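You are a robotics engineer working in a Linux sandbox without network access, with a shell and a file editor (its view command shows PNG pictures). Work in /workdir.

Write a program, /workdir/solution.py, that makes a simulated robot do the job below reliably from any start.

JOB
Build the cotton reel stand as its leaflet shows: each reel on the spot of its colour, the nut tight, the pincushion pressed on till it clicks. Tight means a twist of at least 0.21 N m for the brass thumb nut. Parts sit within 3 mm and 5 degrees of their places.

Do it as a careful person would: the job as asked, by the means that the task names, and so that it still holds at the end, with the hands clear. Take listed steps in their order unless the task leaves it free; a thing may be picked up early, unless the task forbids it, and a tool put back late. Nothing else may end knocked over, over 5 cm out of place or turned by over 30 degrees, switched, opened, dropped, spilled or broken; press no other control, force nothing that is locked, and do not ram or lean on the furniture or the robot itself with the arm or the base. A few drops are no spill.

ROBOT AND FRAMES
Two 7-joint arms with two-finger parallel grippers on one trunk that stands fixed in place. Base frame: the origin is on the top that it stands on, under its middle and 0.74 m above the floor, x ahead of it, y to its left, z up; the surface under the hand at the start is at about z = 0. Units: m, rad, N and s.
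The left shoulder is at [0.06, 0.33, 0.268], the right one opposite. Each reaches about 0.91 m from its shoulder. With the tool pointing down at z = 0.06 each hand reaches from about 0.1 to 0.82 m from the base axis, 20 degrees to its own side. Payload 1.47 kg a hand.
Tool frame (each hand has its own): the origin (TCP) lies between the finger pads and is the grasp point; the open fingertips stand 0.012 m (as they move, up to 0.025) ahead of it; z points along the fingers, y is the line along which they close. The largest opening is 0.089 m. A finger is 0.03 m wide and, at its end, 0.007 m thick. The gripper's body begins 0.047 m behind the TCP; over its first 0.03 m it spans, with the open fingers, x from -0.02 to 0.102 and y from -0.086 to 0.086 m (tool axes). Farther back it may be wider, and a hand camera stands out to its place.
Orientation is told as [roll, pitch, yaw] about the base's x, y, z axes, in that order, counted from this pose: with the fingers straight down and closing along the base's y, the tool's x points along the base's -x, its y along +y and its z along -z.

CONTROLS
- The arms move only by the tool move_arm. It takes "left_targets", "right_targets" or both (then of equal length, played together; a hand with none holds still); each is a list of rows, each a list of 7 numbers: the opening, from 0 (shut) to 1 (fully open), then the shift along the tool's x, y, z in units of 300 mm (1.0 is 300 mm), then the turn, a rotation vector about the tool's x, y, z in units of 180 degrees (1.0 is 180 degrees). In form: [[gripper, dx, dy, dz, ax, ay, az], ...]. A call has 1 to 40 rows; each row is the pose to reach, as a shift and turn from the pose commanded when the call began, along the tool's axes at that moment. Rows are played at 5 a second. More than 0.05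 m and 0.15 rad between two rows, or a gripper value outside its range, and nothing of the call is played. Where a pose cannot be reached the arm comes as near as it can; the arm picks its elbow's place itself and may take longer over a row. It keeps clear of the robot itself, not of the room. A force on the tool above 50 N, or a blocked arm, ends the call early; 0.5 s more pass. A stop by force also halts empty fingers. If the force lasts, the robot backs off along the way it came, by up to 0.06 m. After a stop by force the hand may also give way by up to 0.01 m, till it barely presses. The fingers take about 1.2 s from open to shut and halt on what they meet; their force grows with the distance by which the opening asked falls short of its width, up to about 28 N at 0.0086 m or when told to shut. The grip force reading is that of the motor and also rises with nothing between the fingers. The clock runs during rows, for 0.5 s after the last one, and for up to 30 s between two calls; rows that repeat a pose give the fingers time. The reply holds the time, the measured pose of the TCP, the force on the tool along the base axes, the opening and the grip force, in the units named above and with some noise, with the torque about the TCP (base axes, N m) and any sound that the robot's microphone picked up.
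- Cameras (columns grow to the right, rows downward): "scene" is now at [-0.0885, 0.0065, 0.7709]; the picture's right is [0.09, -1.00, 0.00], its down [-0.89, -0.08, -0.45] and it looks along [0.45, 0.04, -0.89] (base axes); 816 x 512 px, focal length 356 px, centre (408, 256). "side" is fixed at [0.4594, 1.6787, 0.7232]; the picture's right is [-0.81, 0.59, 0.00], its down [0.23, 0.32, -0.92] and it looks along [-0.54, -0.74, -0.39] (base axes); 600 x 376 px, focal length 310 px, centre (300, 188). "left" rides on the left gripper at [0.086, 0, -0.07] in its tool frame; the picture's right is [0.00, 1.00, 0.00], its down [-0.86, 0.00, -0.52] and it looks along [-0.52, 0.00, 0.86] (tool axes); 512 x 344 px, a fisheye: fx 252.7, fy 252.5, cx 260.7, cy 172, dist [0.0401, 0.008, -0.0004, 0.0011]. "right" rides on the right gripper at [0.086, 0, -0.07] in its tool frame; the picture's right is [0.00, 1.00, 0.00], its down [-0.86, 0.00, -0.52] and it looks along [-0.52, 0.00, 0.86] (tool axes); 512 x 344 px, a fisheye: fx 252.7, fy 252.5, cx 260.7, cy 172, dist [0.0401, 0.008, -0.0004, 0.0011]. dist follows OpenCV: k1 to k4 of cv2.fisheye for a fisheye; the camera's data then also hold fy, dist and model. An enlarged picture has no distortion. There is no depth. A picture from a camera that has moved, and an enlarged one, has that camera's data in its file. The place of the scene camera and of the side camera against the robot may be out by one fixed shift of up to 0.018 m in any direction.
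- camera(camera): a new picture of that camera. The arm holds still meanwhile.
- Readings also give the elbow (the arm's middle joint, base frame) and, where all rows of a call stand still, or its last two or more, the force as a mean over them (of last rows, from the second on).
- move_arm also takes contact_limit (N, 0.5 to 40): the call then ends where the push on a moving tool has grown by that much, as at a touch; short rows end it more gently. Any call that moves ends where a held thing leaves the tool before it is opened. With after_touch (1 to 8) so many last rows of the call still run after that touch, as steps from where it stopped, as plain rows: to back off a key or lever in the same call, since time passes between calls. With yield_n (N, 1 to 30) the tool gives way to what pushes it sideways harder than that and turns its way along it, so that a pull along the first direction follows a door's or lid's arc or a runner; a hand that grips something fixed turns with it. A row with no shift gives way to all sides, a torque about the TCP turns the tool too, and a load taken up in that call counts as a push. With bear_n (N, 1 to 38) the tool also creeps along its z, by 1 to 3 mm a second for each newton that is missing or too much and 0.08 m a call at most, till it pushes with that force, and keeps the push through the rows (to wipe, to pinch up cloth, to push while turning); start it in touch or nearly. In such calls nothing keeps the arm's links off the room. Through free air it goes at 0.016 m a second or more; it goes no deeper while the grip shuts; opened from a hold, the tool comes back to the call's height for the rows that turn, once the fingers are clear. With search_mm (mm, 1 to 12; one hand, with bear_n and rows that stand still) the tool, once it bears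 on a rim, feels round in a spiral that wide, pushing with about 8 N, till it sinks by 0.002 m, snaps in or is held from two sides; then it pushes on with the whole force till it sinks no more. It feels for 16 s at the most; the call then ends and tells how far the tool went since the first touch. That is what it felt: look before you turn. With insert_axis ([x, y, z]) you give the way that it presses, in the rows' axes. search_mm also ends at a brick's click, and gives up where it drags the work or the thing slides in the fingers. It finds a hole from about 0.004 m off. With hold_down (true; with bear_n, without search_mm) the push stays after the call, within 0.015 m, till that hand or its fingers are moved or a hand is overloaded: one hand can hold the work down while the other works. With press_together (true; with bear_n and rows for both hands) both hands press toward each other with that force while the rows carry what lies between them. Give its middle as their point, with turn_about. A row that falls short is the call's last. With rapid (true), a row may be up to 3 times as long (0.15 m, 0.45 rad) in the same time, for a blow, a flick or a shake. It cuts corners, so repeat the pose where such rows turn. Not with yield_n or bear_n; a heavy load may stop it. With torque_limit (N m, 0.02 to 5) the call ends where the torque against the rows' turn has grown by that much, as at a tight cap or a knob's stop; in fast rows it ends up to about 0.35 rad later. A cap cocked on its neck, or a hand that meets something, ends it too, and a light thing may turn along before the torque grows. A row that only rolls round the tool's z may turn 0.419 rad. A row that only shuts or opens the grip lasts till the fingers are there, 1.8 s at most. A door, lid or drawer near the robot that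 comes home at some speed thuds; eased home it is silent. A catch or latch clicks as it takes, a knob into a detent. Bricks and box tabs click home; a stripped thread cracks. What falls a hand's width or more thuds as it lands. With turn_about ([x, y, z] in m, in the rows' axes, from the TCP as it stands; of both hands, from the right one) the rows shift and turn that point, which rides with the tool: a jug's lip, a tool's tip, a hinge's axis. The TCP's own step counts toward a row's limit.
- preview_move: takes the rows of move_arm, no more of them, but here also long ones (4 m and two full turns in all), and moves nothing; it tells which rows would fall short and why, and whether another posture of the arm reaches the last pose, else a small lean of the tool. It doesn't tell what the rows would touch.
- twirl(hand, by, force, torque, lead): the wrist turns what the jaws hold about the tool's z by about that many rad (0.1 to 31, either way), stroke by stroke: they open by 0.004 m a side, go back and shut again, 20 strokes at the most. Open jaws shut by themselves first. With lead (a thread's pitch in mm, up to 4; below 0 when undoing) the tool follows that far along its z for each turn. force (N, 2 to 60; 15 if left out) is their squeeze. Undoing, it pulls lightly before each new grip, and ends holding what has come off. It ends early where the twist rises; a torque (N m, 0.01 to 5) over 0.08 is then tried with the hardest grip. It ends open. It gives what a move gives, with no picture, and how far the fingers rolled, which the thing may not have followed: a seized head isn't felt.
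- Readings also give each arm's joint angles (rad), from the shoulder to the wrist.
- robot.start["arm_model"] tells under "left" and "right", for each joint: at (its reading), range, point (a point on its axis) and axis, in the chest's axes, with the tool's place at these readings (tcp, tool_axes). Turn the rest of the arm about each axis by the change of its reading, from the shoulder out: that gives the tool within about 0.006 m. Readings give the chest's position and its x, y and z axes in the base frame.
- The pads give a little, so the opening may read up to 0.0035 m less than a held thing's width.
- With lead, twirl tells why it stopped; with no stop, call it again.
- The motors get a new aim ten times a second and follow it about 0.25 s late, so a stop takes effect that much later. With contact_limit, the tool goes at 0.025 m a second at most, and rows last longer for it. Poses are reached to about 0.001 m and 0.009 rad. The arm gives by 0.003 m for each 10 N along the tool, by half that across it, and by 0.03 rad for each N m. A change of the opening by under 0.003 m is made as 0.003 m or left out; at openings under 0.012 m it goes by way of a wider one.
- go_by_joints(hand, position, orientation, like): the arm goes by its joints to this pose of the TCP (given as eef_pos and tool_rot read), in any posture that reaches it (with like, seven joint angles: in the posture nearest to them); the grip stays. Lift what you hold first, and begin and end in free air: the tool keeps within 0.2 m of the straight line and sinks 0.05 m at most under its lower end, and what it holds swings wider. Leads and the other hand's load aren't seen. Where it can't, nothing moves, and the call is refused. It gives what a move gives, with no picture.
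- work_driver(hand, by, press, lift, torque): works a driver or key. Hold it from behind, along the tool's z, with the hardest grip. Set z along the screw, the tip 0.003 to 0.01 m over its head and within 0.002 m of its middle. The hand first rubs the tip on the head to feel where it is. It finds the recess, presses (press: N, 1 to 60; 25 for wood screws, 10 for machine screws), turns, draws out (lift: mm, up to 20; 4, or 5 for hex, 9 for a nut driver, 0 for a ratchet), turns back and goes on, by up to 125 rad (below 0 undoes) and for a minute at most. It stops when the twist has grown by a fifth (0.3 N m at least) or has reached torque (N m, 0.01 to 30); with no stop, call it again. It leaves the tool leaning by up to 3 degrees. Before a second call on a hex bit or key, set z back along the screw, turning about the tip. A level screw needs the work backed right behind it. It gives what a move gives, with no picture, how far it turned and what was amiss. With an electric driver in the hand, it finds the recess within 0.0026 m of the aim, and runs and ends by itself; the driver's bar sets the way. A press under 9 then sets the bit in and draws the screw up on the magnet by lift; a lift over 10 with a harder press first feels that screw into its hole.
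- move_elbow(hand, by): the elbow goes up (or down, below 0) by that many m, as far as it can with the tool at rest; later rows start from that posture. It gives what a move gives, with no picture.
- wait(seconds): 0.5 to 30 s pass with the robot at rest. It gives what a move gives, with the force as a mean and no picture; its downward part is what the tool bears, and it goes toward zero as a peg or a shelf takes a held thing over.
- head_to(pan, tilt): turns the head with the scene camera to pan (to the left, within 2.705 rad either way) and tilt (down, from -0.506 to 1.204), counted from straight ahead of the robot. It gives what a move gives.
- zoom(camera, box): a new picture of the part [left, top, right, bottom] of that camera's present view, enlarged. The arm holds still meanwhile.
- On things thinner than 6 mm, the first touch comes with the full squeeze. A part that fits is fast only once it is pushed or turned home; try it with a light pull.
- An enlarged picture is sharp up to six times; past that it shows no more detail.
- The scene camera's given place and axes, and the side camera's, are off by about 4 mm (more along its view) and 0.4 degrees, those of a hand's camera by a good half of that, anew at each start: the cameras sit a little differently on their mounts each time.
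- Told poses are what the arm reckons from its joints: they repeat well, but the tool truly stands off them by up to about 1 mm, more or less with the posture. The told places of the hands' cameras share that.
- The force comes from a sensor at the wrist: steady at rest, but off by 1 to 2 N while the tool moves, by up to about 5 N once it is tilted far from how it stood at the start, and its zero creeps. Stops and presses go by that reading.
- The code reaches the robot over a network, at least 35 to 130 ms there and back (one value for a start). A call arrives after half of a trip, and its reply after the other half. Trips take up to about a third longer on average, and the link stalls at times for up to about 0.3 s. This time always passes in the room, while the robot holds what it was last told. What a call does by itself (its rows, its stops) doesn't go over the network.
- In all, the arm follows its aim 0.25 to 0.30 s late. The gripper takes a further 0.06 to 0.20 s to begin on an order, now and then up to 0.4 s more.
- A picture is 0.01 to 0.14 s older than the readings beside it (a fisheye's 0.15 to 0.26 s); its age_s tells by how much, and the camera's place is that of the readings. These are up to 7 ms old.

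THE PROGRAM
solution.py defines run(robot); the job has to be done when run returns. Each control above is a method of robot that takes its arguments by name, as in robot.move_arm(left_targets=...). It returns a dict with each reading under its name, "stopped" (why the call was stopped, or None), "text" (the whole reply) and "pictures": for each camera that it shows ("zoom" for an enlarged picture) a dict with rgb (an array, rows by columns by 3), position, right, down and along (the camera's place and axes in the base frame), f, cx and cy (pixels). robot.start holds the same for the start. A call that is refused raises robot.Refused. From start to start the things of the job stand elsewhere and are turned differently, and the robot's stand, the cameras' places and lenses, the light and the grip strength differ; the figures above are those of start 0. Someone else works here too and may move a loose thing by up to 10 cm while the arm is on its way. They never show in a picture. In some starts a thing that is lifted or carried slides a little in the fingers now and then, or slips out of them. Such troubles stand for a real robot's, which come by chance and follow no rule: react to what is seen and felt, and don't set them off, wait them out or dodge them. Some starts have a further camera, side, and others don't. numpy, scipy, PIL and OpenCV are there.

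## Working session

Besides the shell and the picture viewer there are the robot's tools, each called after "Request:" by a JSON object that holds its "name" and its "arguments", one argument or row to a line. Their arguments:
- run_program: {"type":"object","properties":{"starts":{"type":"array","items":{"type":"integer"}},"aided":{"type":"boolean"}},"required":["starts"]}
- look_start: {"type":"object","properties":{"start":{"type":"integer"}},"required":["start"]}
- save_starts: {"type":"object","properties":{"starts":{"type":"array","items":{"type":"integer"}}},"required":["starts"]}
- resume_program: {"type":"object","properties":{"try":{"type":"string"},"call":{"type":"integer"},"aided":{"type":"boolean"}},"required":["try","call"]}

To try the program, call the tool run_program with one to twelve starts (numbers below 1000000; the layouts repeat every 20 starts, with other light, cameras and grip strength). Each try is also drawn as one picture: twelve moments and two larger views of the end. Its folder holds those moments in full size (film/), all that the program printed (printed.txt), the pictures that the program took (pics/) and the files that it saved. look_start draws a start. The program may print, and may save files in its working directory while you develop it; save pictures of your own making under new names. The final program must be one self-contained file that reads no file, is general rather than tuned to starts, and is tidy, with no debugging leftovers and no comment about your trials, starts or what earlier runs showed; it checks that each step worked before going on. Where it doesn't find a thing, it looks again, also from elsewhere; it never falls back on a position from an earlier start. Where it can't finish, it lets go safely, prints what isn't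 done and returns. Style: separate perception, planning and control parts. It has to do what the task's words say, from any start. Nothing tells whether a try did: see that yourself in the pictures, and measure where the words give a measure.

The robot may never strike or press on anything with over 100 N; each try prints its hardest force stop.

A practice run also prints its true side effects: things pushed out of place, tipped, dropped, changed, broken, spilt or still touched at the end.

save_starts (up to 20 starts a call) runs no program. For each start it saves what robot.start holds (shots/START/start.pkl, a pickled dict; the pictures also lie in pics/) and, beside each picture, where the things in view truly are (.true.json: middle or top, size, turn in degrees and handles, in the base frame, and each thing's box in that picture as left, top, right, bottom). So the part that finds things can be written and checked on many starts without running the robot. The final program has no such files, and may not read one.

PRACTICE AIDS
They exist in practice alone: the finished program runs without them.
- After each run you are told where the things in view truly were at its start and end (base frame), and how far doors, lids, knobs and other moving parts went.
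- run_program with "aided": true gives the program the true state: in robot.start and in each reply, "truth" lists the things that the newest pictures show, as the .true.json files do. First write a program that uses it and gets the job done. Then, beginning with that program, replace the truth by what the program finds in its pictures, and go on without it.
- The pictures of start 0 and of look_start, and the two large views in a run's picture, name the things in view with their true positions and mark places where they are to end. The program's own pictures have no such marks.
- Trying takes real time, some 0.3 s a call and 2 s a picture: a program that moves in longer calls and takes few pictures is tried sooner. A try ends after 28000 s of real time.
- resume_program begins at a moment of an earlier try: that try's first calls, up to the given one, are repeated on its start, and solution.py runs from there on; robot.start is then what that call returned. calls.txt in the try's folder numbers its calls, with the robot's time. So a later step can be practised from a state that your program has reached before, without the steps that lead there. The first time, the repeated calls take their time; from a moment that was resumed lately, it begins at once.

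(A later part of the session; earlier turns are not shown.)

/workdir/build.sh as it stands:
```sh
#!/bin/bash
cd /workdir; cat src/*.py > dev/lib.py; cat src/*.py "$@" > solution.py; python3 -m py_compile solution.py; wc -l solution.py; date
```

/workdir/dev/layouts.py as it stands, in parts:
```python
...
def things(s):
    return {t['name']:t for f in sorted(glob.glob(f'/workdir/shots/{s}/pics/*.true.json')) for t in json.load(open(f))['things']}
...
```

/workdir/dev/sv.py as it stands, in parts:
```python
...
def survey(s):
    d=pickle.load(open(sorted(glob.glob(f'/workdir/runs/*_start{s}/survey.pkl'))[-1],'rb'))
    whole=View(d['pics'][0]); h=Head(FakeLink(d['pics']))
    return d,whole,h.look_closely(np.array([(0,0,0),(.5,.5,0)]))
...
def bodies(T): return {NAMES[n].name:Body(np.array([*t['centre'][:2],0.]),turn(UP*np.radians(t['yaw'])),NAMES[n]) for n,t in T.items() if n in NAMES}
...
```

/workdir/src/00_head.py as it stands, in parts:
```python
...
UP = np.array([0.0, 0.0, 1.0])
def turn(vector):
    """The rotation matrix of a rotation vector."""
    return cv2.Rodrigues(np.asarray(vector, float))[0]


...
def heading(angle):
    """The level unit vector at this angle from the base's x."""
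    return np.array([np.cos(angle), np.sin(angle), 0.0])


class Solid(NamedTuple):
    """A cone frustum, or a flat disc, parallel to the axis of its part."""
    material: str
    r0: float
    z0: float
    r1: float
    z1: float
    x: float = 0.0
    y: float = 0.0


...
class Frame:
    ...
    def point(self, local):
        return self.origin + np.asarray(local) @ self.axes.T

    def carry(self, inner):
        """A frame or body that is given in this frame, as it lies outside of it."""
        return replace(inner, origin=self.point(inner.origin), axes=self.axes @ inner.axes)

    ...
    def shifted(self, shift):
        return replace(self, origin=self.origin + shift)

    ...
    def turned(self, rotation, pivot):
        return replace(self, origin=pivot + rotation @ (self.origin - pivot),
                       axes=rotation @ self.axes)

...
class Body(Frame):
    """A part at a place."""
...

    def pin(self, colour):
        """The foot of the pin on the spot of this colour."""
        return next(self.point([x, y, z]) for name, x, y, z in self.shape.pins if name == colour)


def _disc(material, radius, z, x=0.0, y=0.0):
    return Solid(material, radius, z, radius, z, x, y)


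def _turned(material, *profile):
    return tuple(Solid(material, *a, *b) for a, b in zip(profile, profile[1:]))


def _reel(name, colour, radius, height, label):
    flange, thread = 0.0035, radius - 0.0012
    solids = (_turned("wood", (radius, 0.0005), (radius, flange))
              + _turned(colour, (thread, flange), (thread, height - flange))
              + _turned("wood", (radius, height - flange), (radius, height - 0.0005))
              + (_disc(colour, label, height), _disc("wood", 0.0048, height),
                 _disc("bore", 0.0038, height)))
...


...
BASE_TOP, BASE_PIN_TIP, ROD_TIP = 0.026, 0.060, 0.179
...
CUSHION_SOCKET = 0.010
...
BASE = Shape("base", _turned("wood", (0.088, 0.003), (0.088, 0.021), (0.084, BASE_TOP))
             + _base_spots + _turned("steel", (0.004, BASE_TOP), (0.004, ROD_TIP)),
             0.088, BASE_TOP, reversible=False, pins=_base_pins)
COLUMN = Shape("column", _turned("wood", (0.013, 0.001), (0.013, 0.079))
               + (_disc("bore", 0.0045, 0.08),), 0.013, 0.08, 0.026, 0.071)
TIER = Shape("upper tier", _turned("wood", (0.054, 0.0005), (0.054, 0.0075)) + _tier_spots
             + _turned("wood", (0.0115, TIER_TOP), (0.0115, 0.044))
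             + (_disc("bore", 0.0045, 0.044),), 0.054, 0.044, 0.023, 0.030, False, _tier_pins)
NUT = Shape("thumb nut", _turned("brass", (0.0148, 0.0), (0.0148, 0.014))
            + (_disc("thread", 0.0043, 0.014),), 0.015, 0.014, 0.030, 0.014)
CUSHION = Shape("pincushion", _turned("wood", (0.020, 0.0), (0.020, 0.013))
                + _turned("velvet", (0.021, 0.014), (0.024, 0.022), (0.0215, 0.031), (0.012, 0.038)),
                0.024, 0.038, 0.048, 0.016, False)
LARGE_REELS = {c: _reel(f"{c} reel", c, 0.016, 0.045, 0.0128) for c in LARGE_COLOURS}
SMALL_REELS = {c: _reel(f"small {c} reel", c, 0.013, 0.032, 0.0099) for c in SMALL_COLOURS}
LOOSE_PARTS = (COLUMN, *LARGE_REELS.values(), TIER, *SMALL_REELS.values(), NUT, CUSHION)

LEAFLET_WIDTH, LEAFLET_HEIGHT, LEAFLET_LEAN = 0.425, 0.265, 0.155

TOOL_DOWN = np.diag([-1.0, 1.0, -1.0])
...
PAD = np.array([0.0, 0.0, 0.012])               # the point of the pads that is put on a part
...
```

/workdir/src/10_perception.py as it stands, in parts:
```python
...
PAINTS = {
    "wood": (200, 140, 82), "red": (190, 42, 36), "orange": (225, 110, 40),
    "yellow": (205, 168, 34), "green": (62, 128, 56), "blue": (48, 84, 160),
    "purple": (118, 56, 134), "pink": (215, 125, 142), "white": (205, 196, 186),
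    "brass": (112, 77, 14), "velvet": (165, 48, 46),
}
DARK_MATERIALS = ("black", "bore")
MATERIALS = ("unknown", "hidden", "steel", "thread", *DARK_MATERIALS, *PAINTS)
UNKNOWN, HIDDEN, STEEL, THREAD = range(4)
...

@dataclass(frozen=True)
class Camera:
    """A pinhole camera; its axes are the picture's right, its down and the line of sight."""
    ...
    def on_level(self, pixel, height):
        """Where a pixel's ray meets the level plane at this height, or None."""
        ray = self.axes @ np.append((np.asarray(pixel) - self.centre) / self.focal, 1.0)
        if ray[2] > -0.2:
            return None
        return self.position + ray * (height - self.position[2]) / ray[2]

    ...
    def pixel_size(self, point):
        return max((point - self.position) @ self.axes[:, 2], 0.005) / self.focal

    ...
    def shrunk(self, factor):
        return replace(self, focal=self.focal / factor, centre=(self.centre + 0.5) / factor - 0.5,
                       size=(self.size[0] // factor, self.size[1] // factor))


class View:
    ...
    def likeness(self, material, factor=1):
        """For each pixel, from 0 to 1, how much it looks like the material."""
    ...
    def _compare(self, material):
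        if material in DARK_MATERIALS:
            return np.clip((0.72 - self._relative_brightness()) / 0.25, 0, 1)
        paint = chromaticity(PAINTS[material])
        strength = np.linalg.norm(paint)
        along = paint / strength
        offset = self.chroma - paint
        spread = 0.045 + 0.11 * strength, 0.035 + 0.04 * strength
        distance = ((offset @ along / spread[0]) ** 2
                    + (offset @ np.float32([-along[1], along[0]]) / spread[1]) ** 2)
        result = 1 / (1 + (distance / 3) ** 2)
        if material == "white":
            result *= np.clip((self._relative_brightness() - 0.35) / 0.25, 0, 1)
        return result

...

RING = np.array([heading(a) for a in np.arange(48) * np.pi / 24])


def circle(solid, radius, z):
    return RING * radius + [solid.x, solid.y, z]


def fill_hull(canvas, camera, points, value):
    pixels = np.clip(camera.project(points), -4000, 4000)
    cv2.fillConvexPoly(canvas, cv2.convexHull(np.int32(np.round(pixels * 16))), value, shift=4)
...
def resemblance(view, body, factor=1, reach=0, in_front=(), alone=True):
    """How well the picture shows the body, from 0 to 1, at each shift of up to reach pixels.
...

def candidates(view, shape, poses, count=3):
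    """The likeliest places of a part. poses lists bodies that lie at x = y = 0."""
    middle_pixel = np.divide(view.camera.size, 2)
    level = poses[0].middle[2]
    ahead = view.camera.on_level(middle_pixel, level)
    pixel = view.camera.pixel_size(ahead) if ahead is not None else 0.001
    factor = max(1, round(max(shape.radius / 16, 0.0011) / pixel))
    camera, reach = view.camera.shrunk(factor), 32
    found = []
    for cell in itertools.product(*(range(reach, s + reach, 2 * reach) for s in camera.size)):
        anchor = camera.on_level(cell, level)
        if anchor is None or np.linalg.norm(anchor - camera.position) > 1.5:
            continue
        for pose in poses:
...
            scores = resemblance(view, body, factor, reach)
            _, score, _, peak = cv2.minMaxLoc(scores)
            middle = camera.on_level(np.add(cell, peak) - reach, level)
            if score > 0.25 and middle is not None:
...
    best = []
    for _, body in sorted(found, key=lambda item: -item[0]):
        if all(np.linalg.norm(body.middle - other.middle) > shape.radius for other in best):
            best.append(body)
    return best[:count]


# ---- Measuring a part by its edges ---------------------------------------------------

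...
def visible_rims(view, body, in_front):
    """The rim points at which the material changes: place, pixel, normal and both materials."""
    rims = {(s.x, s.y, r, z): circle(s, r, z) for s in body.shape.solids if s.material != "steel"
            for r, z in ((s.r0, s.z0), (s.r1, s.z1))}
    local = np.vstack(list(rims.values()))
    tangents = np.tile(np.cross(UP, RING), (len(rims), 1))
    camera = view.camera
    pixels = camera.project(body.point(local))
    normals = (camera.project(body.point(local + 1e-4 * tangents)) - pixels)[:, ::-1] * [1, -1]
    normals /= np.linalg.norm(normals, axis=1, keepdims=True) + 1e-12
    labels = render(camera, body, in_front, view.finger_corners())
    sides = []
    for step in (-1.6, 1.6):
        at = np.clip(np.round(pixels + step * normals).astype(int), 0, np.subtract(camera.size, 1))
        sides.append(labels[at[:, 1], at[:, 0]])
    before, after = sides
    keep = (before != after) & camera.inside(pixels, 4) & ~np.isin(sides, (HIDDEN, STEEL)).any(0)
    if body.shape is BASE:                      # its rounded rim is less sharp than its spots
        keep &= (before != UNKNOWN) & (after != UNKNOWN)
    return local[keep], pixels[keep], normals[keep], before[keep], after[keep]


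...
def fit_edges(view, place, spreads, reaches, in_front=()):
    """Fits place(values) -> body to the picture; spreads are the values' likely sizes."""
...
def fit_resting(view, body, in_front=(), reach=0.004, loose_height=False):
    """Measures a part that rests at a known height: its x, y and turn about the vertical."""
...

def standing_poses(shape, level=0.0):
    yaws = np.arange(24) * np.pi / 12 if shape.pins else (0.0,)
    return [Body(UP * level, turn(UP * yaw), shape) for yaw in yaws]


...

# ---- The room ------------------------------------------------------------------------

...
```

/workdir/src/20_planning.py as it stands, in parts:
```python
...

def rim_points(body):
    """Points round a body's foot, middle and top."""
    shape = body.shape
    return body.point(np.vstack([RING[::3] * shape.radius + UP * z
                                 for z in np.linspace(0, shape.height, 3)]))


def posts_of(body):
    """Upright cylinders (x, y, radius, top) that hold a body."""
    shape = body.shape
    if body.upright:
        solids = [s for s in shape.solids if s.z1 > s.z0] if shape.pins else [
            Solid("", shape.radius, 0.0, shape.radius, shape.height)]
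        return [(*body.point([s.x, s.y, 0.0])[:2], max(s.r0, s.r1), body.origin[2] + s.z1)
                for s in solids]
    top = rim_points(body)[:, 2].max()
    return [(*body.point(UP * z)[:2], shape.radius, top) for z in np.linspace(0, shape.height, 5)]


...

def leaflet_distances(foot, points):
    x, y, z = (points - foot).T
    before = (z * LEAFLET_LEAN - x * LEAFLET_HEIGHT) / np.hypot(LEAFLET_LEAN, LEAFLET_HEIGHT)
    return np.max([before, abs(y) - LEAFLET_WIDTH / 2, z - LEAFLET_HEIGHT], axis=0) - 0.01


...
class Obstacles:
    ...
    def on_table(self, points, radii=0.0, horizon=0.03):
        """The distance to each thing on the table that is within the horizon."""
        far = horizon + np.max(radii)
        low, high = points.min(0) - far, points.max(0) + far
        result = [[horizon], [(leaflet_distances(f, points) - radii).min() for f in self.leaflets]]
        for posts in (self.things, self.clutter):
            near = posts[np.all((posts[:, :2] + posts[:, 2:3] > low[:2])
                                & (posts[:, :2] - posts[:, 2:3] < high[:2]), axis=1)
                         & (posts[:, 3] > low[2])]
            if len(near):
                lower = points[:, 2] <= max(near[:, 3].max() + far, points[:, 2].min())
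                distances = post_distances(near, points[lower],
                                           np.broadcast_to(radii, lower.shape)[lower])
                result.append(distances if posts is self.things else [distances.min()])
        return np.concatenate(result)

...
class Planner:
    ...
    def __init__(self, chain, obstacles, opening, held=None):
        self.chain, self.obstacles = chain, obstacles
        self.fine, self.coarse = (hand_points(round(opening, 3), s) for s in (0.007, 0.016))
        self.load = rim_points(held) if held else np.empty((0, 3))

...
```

```bash
cd /workdir; python3 - <<'EOF'
p='src/00_head.py'; s=open(p).read()
s=s.replace('''@dataclass(frozen=True)
class Shape:''','''@dataclass(frozen=True, eq=False)
class Shape:''')
s=s.replace('''flange, thread = 0.0035, radius - 0.0012''','''flange, thread = 0.0033, radius - 0.0014''')
s=s.replace('''_turned("wood", (radius, 0.0005), (radius, flange))''','''_turned("wood", (radius, 0.0008), (radius, flange))''')
s=s.replace('''(radius, height - 0.0005))''','''(radius, height - 0.0008))''')
s=s.replace('''_disc("wood", 0.0048, height),
                 _disc("bore", 0.0038, height)))''','''_disc("wood", 0.0049, height),
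                 _disc("bore", 0.0036, height)))''')
s=s.replace('_disc("bore", 0.0045, 0.08)','_disc("bore", 0.0043, 0.08)').replace('_disc("bore", 0.0045, 0.044)','_disc("bore", 0.0043, 0.044)')
s=s.replace('''_turned("brass", (0.0148, 0.0), (0.0148, 0.014))
            + (_disc("thread", 0.0043, 0.014),)''','''_turned("brass", (0.0144, 0.004), (0.0144, 0.014))
            + (_disc("thread", 0.0041, 0.014),)''')
s=s.replace("0.013, 0.032, 0.0099)","0.013, 0.032, 0.010)")
s=s.replace('''(0.054, 0.0005), (0.054, 0.0075))''','''(0.054, 0.0008), (0.054, 0.0072))''')
s=s.replace('''    def pin(self, colour):''','''    def rim_points(self):
        """Points round its foot, its middle and its top."""
        return self.point(np.vstack([RING[::3] * self.shape.radius + UP * z
                                     for z in np.linspace(0, self.shape.height, 3)]))

    def pin(self, colour):''')
s=s.replace('''class Solid(NamedTuple):''','''RING = np.array([heading(a) for a in np.arange(48) * np.pi / 24])


def ball(centre, radius):
    """Six points that span a ball."""
    return centre + radius * np.vstack([np.eye(3), -np.eye(3)])


class Solid(NamedTuple):''')
s=s.replace('''LEAFLET_WIDTH, LEAFLET_HEIGHT, LEAFLET_LEAN = 0.425, 0.265, 0.155
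''','''ON_THE_ROD = {COLUMN: BASE_TOP, TIER: BASE_TOP + COLUMN.height,
              NUT: BASE_TOP + COLUMN.height + TIER.height, CUSHION: ROD_TIP - CUSHION_SOCKET}
SPOT_COLOUR = {shape: colour for colour, shape in (LARGE_REELS | SMALL_REELS).items()}

LEAFLET_WIDTH, LEAFLET_HEIGHT, LEAFLET_LEAN = 0.425, 0.265, 0.155


def leaflet_distances(foot, points):
    """How far points are from a leaflet and the room behind it, by the middle of its foot."""
    x, y, z = np.moveaxis(points - foot, -1, 0)
    before = (z * LEAFLET_LEAN - x * LEAFLET_HEIGHT) / np.hypot(LEAFLET_LEAN, LEAFLET_HEIGHT)
    return np.max([before, abs(y) - LEAFLET_WIDTH / 2, z - LEAFLET_HEIGHT], axis=0)

''')
s=s.replace("CUSHION)\n\nON_THE_ROD","CUSHION)\nON_THE_ROD")
open(p,'w').write(s)

p='src/20_planning.py'; s=open(p).read()
a=s.index('def rim_points(body):'); b=s.index('def posts_of(')
s=s[:a]+s[b:]
a=s.index('def leaflet_distances('); b=s.index('@dataclass(frozen=True)\nclass Obstacles')
s=s[:a]+s[b:]
s=s.replace("rim_points(body)","body.rim_points()").replace("rim_points(held)","held.rim_points()")
s=s.replace('''        result = [[horizon], [(leaflet_distances(f, points) - radii).min() for f in self.leaflets]]
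''','''        result = [[horizon], [(leaflet_distances(foot, points) - radii).min() - 0.01
                              for foot in self.leaflets]]
''')
open(p,'w').write(s)

p='src/10_perception.py'; s=open(p).read()
a=s.index('    "wood": (200, 140, 82)'); b=s.index('}\nDARK_MATERIALS')
s=s[:a]+'''    "wood": (200, 151, 98), "red": (190, 62, 55), "orange": (220, 112, 49),
    "yellow": (205, 166, 46), "green": (70, 128, 68), "blue": (67, 95, 160),
    "purple": (113, 70, 134), "pink": (210, 132, 139), "white": (205, 194, 171),
    "brass": (130, 93, 20), "velvet": (165, 61, 57),
'''+s[b:]
s=s.replace("spread = 0.045 + 0.11 * strength, 0.035 + 0.04 * strength","spread = 0.03 + 0.1 * strength, 0.022 + 0.02 * strength")
s=s.replace('''RING = np.array([heading(a) for a in np.arange(48) * np.pi / 24])


def circle''','''def circle''')
s=s.replace('''    rims = {(s.x, s.y, r, z): circle(s, r, z) for s in body.shape.solids if s.material != "steel"
            for r, z in ((s.r0, s.z0), (s.r1, s.z1))}
''','''    solids = [s for s in body.shape.solids if s.material != "steel"]
    rims = {(s.x, s.y, r, z): circle(s, r, z) for s in solids
            for r, z in ((s.r0, s.z0), (s.r1, s.z1))
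            if not any(lid.z0 == z < lid.z1 and lid.r0 > r and s.z0 < z for lid in solids)}
''')
a=s.index('def candidates('); b=s.index('# ---- Measuring a part by its edges')
s=s[:a]+'''def candidates(view, poses, count=4):
    """The likeliest places of a part. poses lists the ways in which it may rest."""
    shape = poses[0].shape
    ahead = view.camera.on_level(np.divide(view.camera.size, 2), 0.0)
    pixel = view.camera.pixel_size(ahead) if ahead is not None else 0.001
    factor = max(1, round(max(shape.radius / 16, 0.0011) / pixel))
    camera, reach = view.camera.shrunk(factor), 24
    paints = [view.likeness(m, factor) > 0.5 for m in {s.material for s in shape.solids} & {*PAINTS}]
    found = []
    for cell in itertools.product(*(range(reach, s + reach, 2 * reach) for s in camera.size)):
        near = np.s_[max(cell[1] - 2 * reach, 0):cell[1] + 2 * reach,
                     max(cell[0] - 2 * reach, 0):cell[0] + 2 * reach]
        if sum(paint[near].sum() < 10 for paint in paints) > len(paints) // 4:
            continue
        for pose in poses:
            anchor = camera.on_level(cell, pose.middle[2])
            if anchor is None or not (-0.15 < anchor[0] < 0.9 and abs(anchor[1]) < 1.0):
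                break
            body = pose.shifted(anchor - pose.middle)
            _, score, _, peak = cv2.minMaxLoc(resemblance(view, body, factor, reach))
            middle = camera.on_level(np.add(cell, peak) - reach, pose.middle[2])
            if score > 0.3 and middle is not None:
                found.append((score, body.shifted(middle - anchor)))
    best = []
    for _, body in sorted(found, key=lambda item: -item[0]):
        if all(np.linalg.norm(body.middle - other.middle) > shape.radius for other in best):
            best.append(body)
    return best[:count]


'''+s[b:]
a=s.index('def standing_poses('); b=s.index('# ---- The room')
s=s[:a]+'''def fit_held(view, held):
    """Measures a part that may have slid in the fingers; the fit is in the robot's frame."""
    def placer(start):
        def place(values):
            twist = turn([0.0, values[3], 0.0]) @ turn(start.axes[:, 2] * values[4])
            return view.tool.carry(start.turned(twist, PAD).shifted(values[:3]))
        return place

    spreads = [0.003, 0.001, 0.003, 0.05, 0.1 * bool(held.shape.pins)]
    down = -view.tool.axes[2]
    return max((fit_edges(view, placer(held.shifted(down * slide)), spreads,
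                          (0.003, 0.002, 0.0012, 0.0008)) for slide in (0.0, 0.005, 0.01, 0.015)),
               key=lambda fit: fit.support)


def resting_poses(shape, level=0.0, lying=False):
    yaws = np.arange(24) * np.pi / 12
    if lying:
        on_side = Body(UP * (level + shape.radius), turn([0.0, np.pi / 2, 0.0]), shape)
        return [on_side.turned(turn(UP * yaw), on_side.origin) for yaw in yaws]
    return [Body(UP * level, turn(UP * yaw), shape) for yaw in (yaws if shape.pins else [0.0])]


class Sighting(NamedTuple):
    body: Body
    score: float


def sightings(view, poses):
    """The places at which the picture seems to show a part, each with a score from 0 to 1."""
    result = []
    for body in candidates(view, poses):
        fit = fit_resting(view, body, reach=max(0.004, body.shape.radius / 7))
        colours = float(resemblance(view, fit.body)[0, 0])
        result.append(Sighting(fit.body, colours ** 0.7 * fit.support ** 0.3))
    return result


'''+s[b:]
open(p,'w').write(s)
EOF
./build.sh; cd dev; cat > t_det.py <<'EOF'
from sv import *
import sys,time
def label(b,B):
    n=min(B,key=lambda n:np.linalg.norm(B[n].origin-b.origin)-B[n].shape.radius)
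    return n.replace('small ','s')[:4] if np.linalg.norm(B[n].origin-b.origin)<B[n].shape.radius+.03 else f'({b.origin[0]:.2f},{b.origin[1]:.2f})'
for s in map(int,sys.argv[1:]):
    d,whole,v=survey(s); B=bodies(things(s)); out=[]; t0=time.time()
    for shape in (BASE,*LOOSE_PARTS):
        S=sorted(sightings(v,resting_poses(shape)),key=lambda x:-x.score)
        tr=B[shape.name]
        good=[x for x in S if np.linalg.norm(x.body.origin-tr.origin)<0.04]; bad=[x for x in S if np.linalg.norm(x.body.origin-tr.origin)>=0.04]
        out.append(f"{shape.name.replace(' reel','').replace('small ','s')[:4]} {good[0].score if good else 0:.2f}"+(f"/{bad[0].score:.2f}{label(bad[0].body,B)}" if bad and bad[0].score>.55 else ''))
    print(s,' '.join(out),round(time.time()-t0,1),flush=True)
EOF
(python3 t_det.py 1 2 3 4 5 & python3 t_det.py 10 11 15 16 19; wait)
```

```text
1259 solution.py
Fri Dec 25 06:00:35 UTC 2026
10 base 0.83 colu 0.92/0.61sbla red 0.78 oran 0.80 yell 0.77 gree 0.75 blue 0.70 purp 0.72 uppe 0.89 swhi 0.00 sbla 0.85 spin 0.79 thum 0.92/0.59(0.39,-0.06) pinc 0.82 18.6
1 base 0.86 colu 0.89/0.68sbla red 0.77 oran 0.76 yell 0.81 gree 0.72 blue 0.74 purp 0.70 uppe 0.84 swhi 0.85 sbla 0.87 spin 0.75 thum 0.91/0.73yell pinc 0.84 19.9
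2 base 0.93 colu 0.95/0.63sbla red 0.78 oran 0.79 yell 0.83 gree 0.72 blue 0.68 purp 0.72 uppe 0.93 swhi 0.84 sbla 0.86 spin 0.79/0.57sbla thum 0.91/0.59yell pinc 0.83 13.9
11 base 0.87 colu 0.94/0.56sbla red 0.79 oran 0.83 yell 0.81 gree 0.73 blue 0.68 purp 0.67 uppe 0.93 swhi 0.81 sbla 0.85 spin 0.75/0.59sbla thum 0.00/0.60yell pinc 0.79 16.6
3 base 0.94 colu 0.96/0.57(0.56,-0.06) red 0.76 oran 0.78 yell 0.82 gree 0.69 blue 0.66 purp 0.70 uppe 0.94 swhi 0.82 sbla 0.81 spin 0.77 thum 0.90/0.59yell pinc 0.80 14.2
15 base 0.90 colu 0.93/0.56(0.56,0.05) red 0.77 oran 0.76 yell 0.76 gree 0.70 blue 0.73 purp 0.70 uppe 0.86 swhi 0.83 sbla 0.87 spin 0.75 thum 0.88/0.67yell pinc 0.78 16.8
4 base 0.85 colu 0.95/0.63sbla red 0.76 oran 0.82 yell 0.78 gree 0.71 blue 0.65 purp 0.66 uppe 0.90 swhi 0.71 sbla 0.81 spin 0.76 thum 0.78/0.61yell pinc 0.82 12.6
16 base 0.91 colu 0.94/0.59swhi red 0.74 oran 0.78 yell 0.76 gree 0.70 blue 0.68 purp 0.70 uppe 0.91 swhi 0.84 sbla 0.81 spin 0.77 thum 0.90/0.59yell pinc 0.83 13.4
5 base 0.92 colu 0.94 red 0.78 oran 0.77 yell 0.78 gree 0.71 blue 0.68 purp 0.67 uppe 0.94 swhi 0.77 sbla 0.89 spin 0.77/0.57sbla thum 0.89/0.56yell pinc 0.76 10.2
19 base 0.92 colu 0.94/0.65sbla red 0.77 oran 0.78 yell 0.80 gree 0.71 blue 0.70 purp 0.72 uppe 0.93 swhi 0.85 sbla 0.83/0.56spin spin 0.80 thum 0.93/0.60yell pinc 0.81 11.8
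```

```bash
cd /workdir; cat build.sh; cat src/00_head.py
```

```text
#!/bin/bash
cd /workdir; cat src/*.py > dev/lib.py; cat src/*.py "$@" > solution.py; python3 -m py_compile solution.py; wc -l solution.py; date
"""Builds the cotton reel stand in the order of its leaflet.

The column goes on the rod, the six large reels on their spots, then the upper tier, the three
small reels, the thumb nut and the pincushion. The file has five parts: the kit's description,
perception, planning, control, and the job that ties them together. Units are m, rad and N.
"""
import itertools
from dataclasses import dataclass, replace
from functools import lru_cache
from typing import NamedTuple

import cv2
import numpy as np
from scipy.optimize import least_squares
from scipy.spatial.distance import cdist
from scipy.spatial.transform import Rotation

# ======================================================================================
# The kit and the hand
# ======================================================================================

UP = np.array([0.0, 0.0, 1.0])


def turn(vector):
    """The rotation matrix of a rotation vector."""
    return cv2.Rodrigues(np.asarray(vector, float))[0]


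def rotation_vector(matrix):
    return Rotation.from_matrix(matrix).as_rotvec()


def wrap(angle):
    return (angle + np.pi) % (2 * np.pi) - np.pi


def heading(angle):
    """The level unit vector at this angle from the base's x."""
    return np.array([np.cos(angle), np.sin(angle), 0.0])


RING = np.array([heading(a) for a in np.arange(48) * np.pi / 24])


def ball(centre, radius):
    """Six points that span a ball."""
    return centre + radius * np.vstack([np.eye(3), -np.eye(3)])


class Solid(NamedTuple):
    """A cone frustum, or a flat disc, parallel to the axis of its part."""
    material: str
    r0: float
    z0: float
    r1: float
    z1: float
    x: float = 0.0
    y: float = 0.0


@dataclass(frozen=True, eq=False)
class Shape:
    """A part, with its origin in the middle of its foot and z along its bore."""
    name: str
    solids: tuple
    radius: float
    height: float
    grip_width: float = 0.0
    grip_height: float = 0.0                    # where the finger pads take it
    reversible: bool = True                     # both ends are alike
    pins: tuple = ()                            # (colour, x, y, z) of each spot with its pin


@dataclass(frozen=True)
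class Frame:
    """A place with its axes, which are the columns of a matrix."""
    origin: np.ndarray
    axes: np.ndarray

    def point(self, local):
        return self.origin + np.asarray(local) @ self.axes.T

    def carry(self, inner):
        """A frame or body that is given in this frame, as it lies outside of it."""
        return replace(inner, origin=self.point(inner.origin), axes=self.axes @ inner.axes)

    def inverse(self):
        return Frame(-self.origin @ self.axes, self.axes.T)

    def shifted(self, shift):
        return replace(self, origin=self.origin + shift)

    def at_height(self, z):
        return self.shifted(UP * (z - self.origin[2]))

    def turned(self, rotation, pivot):
        return replace(self, origin=pivot + rotation @ (self.origin - pivot),
                       axes=rotation @ self.axes)

    def gap_to(self, other):
        """The distance and the angle between two frames."""
        return (np.linalg.norm(other.origin - self.origin),
                np.linalg.norm(rotation_vector(self.axes.T @ other.axes)))

    @property
    def yaw(self):
        return np.arctan2(-self.axes[0, 1], self.axes[1, 1])


@dataclass(frozen=True)
class Body(Frame):
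    """A part at a place."""
    shape: Shape

    @property
    def middle(self):
        return self.point(UP * self.shape.height / 2)

    @property
    def upright(self):
        return self.axes[2, 2] > 0.95

    def rim_points(self):
        """Points round its foot, its middle and its top."""
        return self.point(np.vstack([RING[::3] * self.shape.radius + UP * z
                                     for z in np.linspace(0, self.shape.height, 3)]))

    def pin(self, colour):
        """The foot of the pin on the spot of this colour."""
        return next(self.point([x, y, z]) for name, x, y, z in self.shape.pins if name == colour)


def _disc(material, radius, z, x=0.0, y=0.0):
    return Solid(material, radius, z, radius, z, x, y)


def _turned(material, *profile):
    return tuple(Solid(material, *a, *b) for a, b in zip(profile, profile[1:]))


def _reel(name, colour, radius, height, label):
    flange, thread = 0.0033, radius - 0.0014
    solids = (_turned("wood", (radius, 0.0008), (radius, flange))
              + _turned(colour, (thread, flange), (thread, height - flange))
              + _turned("wood", (radius, height - flange), (radius, height - 0.0008))
              + (_disc(colour, label, height), _disc("wood", 0.0049, height),
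                 _disc("bore", 0.0036, height)))
    return Shape(name, solids, radius, height, 2 * radius, 0.55 * height)


def _spots(colours, first, ring, radius, z, tip):
    """Coloured spots in a ring, each with a pin: their solids and their places."""
    angles = first + 2 * np.pi * np.arange(len(colours)) / len(colours)
    pins = tuple((c, ring * np.cos(a), ring * np.sin(a), z) for c, a in zip(colours, angles))
    solids = tuple(_disc(c, radius, z, x, y) for c, x, y, _ in pins)
    return solids + tuple(Solid("steel", 0.003, z, 0.003, tip, x, y) for _, x, y, _ in pins), pins


LARGE_COLOURS = ("red", "orange", "yellow", "green", "blue", "purple")
SMALL_COLOURS = ("white", "black", "pink")
BASE_TOP, BASE_PIN_TIP, ROD_TIP = 0.026, 0.060, 0.179
TIER_TOP, TIER_PIN_TIP = 0.008, 0.030
THREAD_PITCH_MM = 1.25
CUSHION_SOCKET = 0.010

_base_spots, _base_pins = _spots(LARGE_COLOURS, 0.0, 0.064, 0.0192, BASE_TOP, BASE_PIN_TIP)
_tier_spots, _tier_pins = _spots(SMALL_COLOURS, np.pi / 6, 0.0372, 0.0155, TIER_TOP, TIER_PIN_TIP)

BASE = Shape("base", _turned("wood", (0.088, 0.003), (0.088, 0.021), (0.084, BASE_TOP))
             + _base_spots + _turned("steel", (0.004, BASE_TOP), (0.004, ROD_TIP)),
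             0.088, BASE_TOP, reversible=False, pins=_base_pins)
COLUMN = Shape("column", _turned("wood", (0.013, 0.001), (0.013, 0.079))
               + (_disc("bore", 0.0043, 0.08),), 0.013, 0.08, 0.026, 0.071)
TIER = Shape("upper tier", _turned("wood", (0.054, 0.0008), (0.054, 0.0072)) + _tier_spots
             + _turned("wood", (0.0115, TIER_TOP), (0.0115, 0.044))
             + (_disc("bore", 0.0043, 0.044),), 0.054, 0.044, 0.023, 0.030, False, _tier_pins)
NUT = Shape("thumb nut", _turned("brass", (0.0144, 0.004), (0.0144, 0.014))
            + (_disc("thread", 0.0041, 0.014),), 0.015, 0.014, 0.030, 0.014)
CUSHION = Shape("pincushion", _turned("wood", (0.020, 0.0), (0.020, 0.013))
                + _turned("velvet", (0.021, 0.014), (0.024, 0.022), (0.0215, 0.031), (0.012, 0.038)),
                0.024, 0.038, 0.048, 0.016, False)
LARGE_REELS = {c: _reel(f"{c} reel", c, 0.016, 0.045, 0.0128) for c in LARGE_COLOURS}
SMALL_REELS = {c: _reel(f"small {c} reel", c, 0.013, 0.032, 0.010) for c in SMALL_COLOURS}
LOOSE_PARTS = (COLUMN, *LARGE_REELS.values(), TIER, *SMALL_REELS.values(), NUT, CUSHION)
ON_THE_ROD = {COLUMN: BASE_TOP, TIER: BASE_TOP + COLUMN.height,
              NUT: BASE_TOP + COLUMN.height + TIER.height, CUSHION: ROD_TIP - CUSHION_SOCKET}
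SPOT_COLOUR = {shape: colour for colour, shape in (LARGE_REELS | SMALL_REELS).items()}

LEAFLET_WIDTH, LEAFLET_HEIGHT, LEAFLET_LEAN = 0.425, 0.265, 0.155


def leaflet_distances(foot, points):
    """How far points are from a leaflet and the room behind it, by the middle of its foot."""
    x, y, z = np.moveaxis(points - foot, -1, 0)
    before = (z * LEAFLET_LEAN - x * LEAFLET_HEIGHT) / np.hypot(LEAFLET_LEAN, LEAFLET_HEIGHT)
    return np.max([before, abs(y) - LEAFLET_WIDTH / 2, z - LEAFLET_HEIGHT], axis=0)


TOOL_DOWN = np.diag([-1.0, 1.0, -1.0])
FULL_OPENING = 0.0888
FINGER_TIP = 0.0235                             # ahead of the TCP
PAD = np.array([0.0, 0.0, 0.012])               # the point of the pads that is put on a part
HAND_CAMERA = Frame(np.array([0.0857, 0.0, -0.070]),
                    turn([0.0, -0.5437, 0.0]) @ turn(UP * np.pi / 2))


def finger_boxes(opening):
    """Fingers and their links as (low corner, high corner) in the tool's frame."""
    half = opening / 2
    one = (((-0.015, half, 0.005), (0.015, half + 0.007, FINGER_TIP)),
           ((-0.016, half, -0.016), (0.016, half + 0.015, 0.005)),
           ((-0.015, half - 0.002, -0.047), (0.015, half + 0.022, -0.016)),
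           ((-0.007, half + 0.015, -0.075), (0.007, min(half + 0.051, 0.087), -0.032)))
    other = tuple(((x0, -y1, z0), (x1, -y0, z1)) for (x0, y0, z0), (x1, y1, z1) in one)
    return one + other


HAND_BOXES = (((-0.025, -0.052, -0.085), (0.025, 0.052, -0.047)),       # housing
              ((-0.032, -0.050, -0.120), (0.032, 0.050, -0.085)),
              ((-0.038, -0.046, -0.150), (0.038, 0.046, -0.120)),
              ((-0.057, -0.017, -0.126), (-0.030, 0.017, -0.080)),      # block on its back
              ((0.035, -0.006, -0.130), (0.080, 0.006, -0.090)),        # camera stalk
              ((0.074, -0.018, -0.102), (0.110, 0.018, -0.064)))        # camera
```

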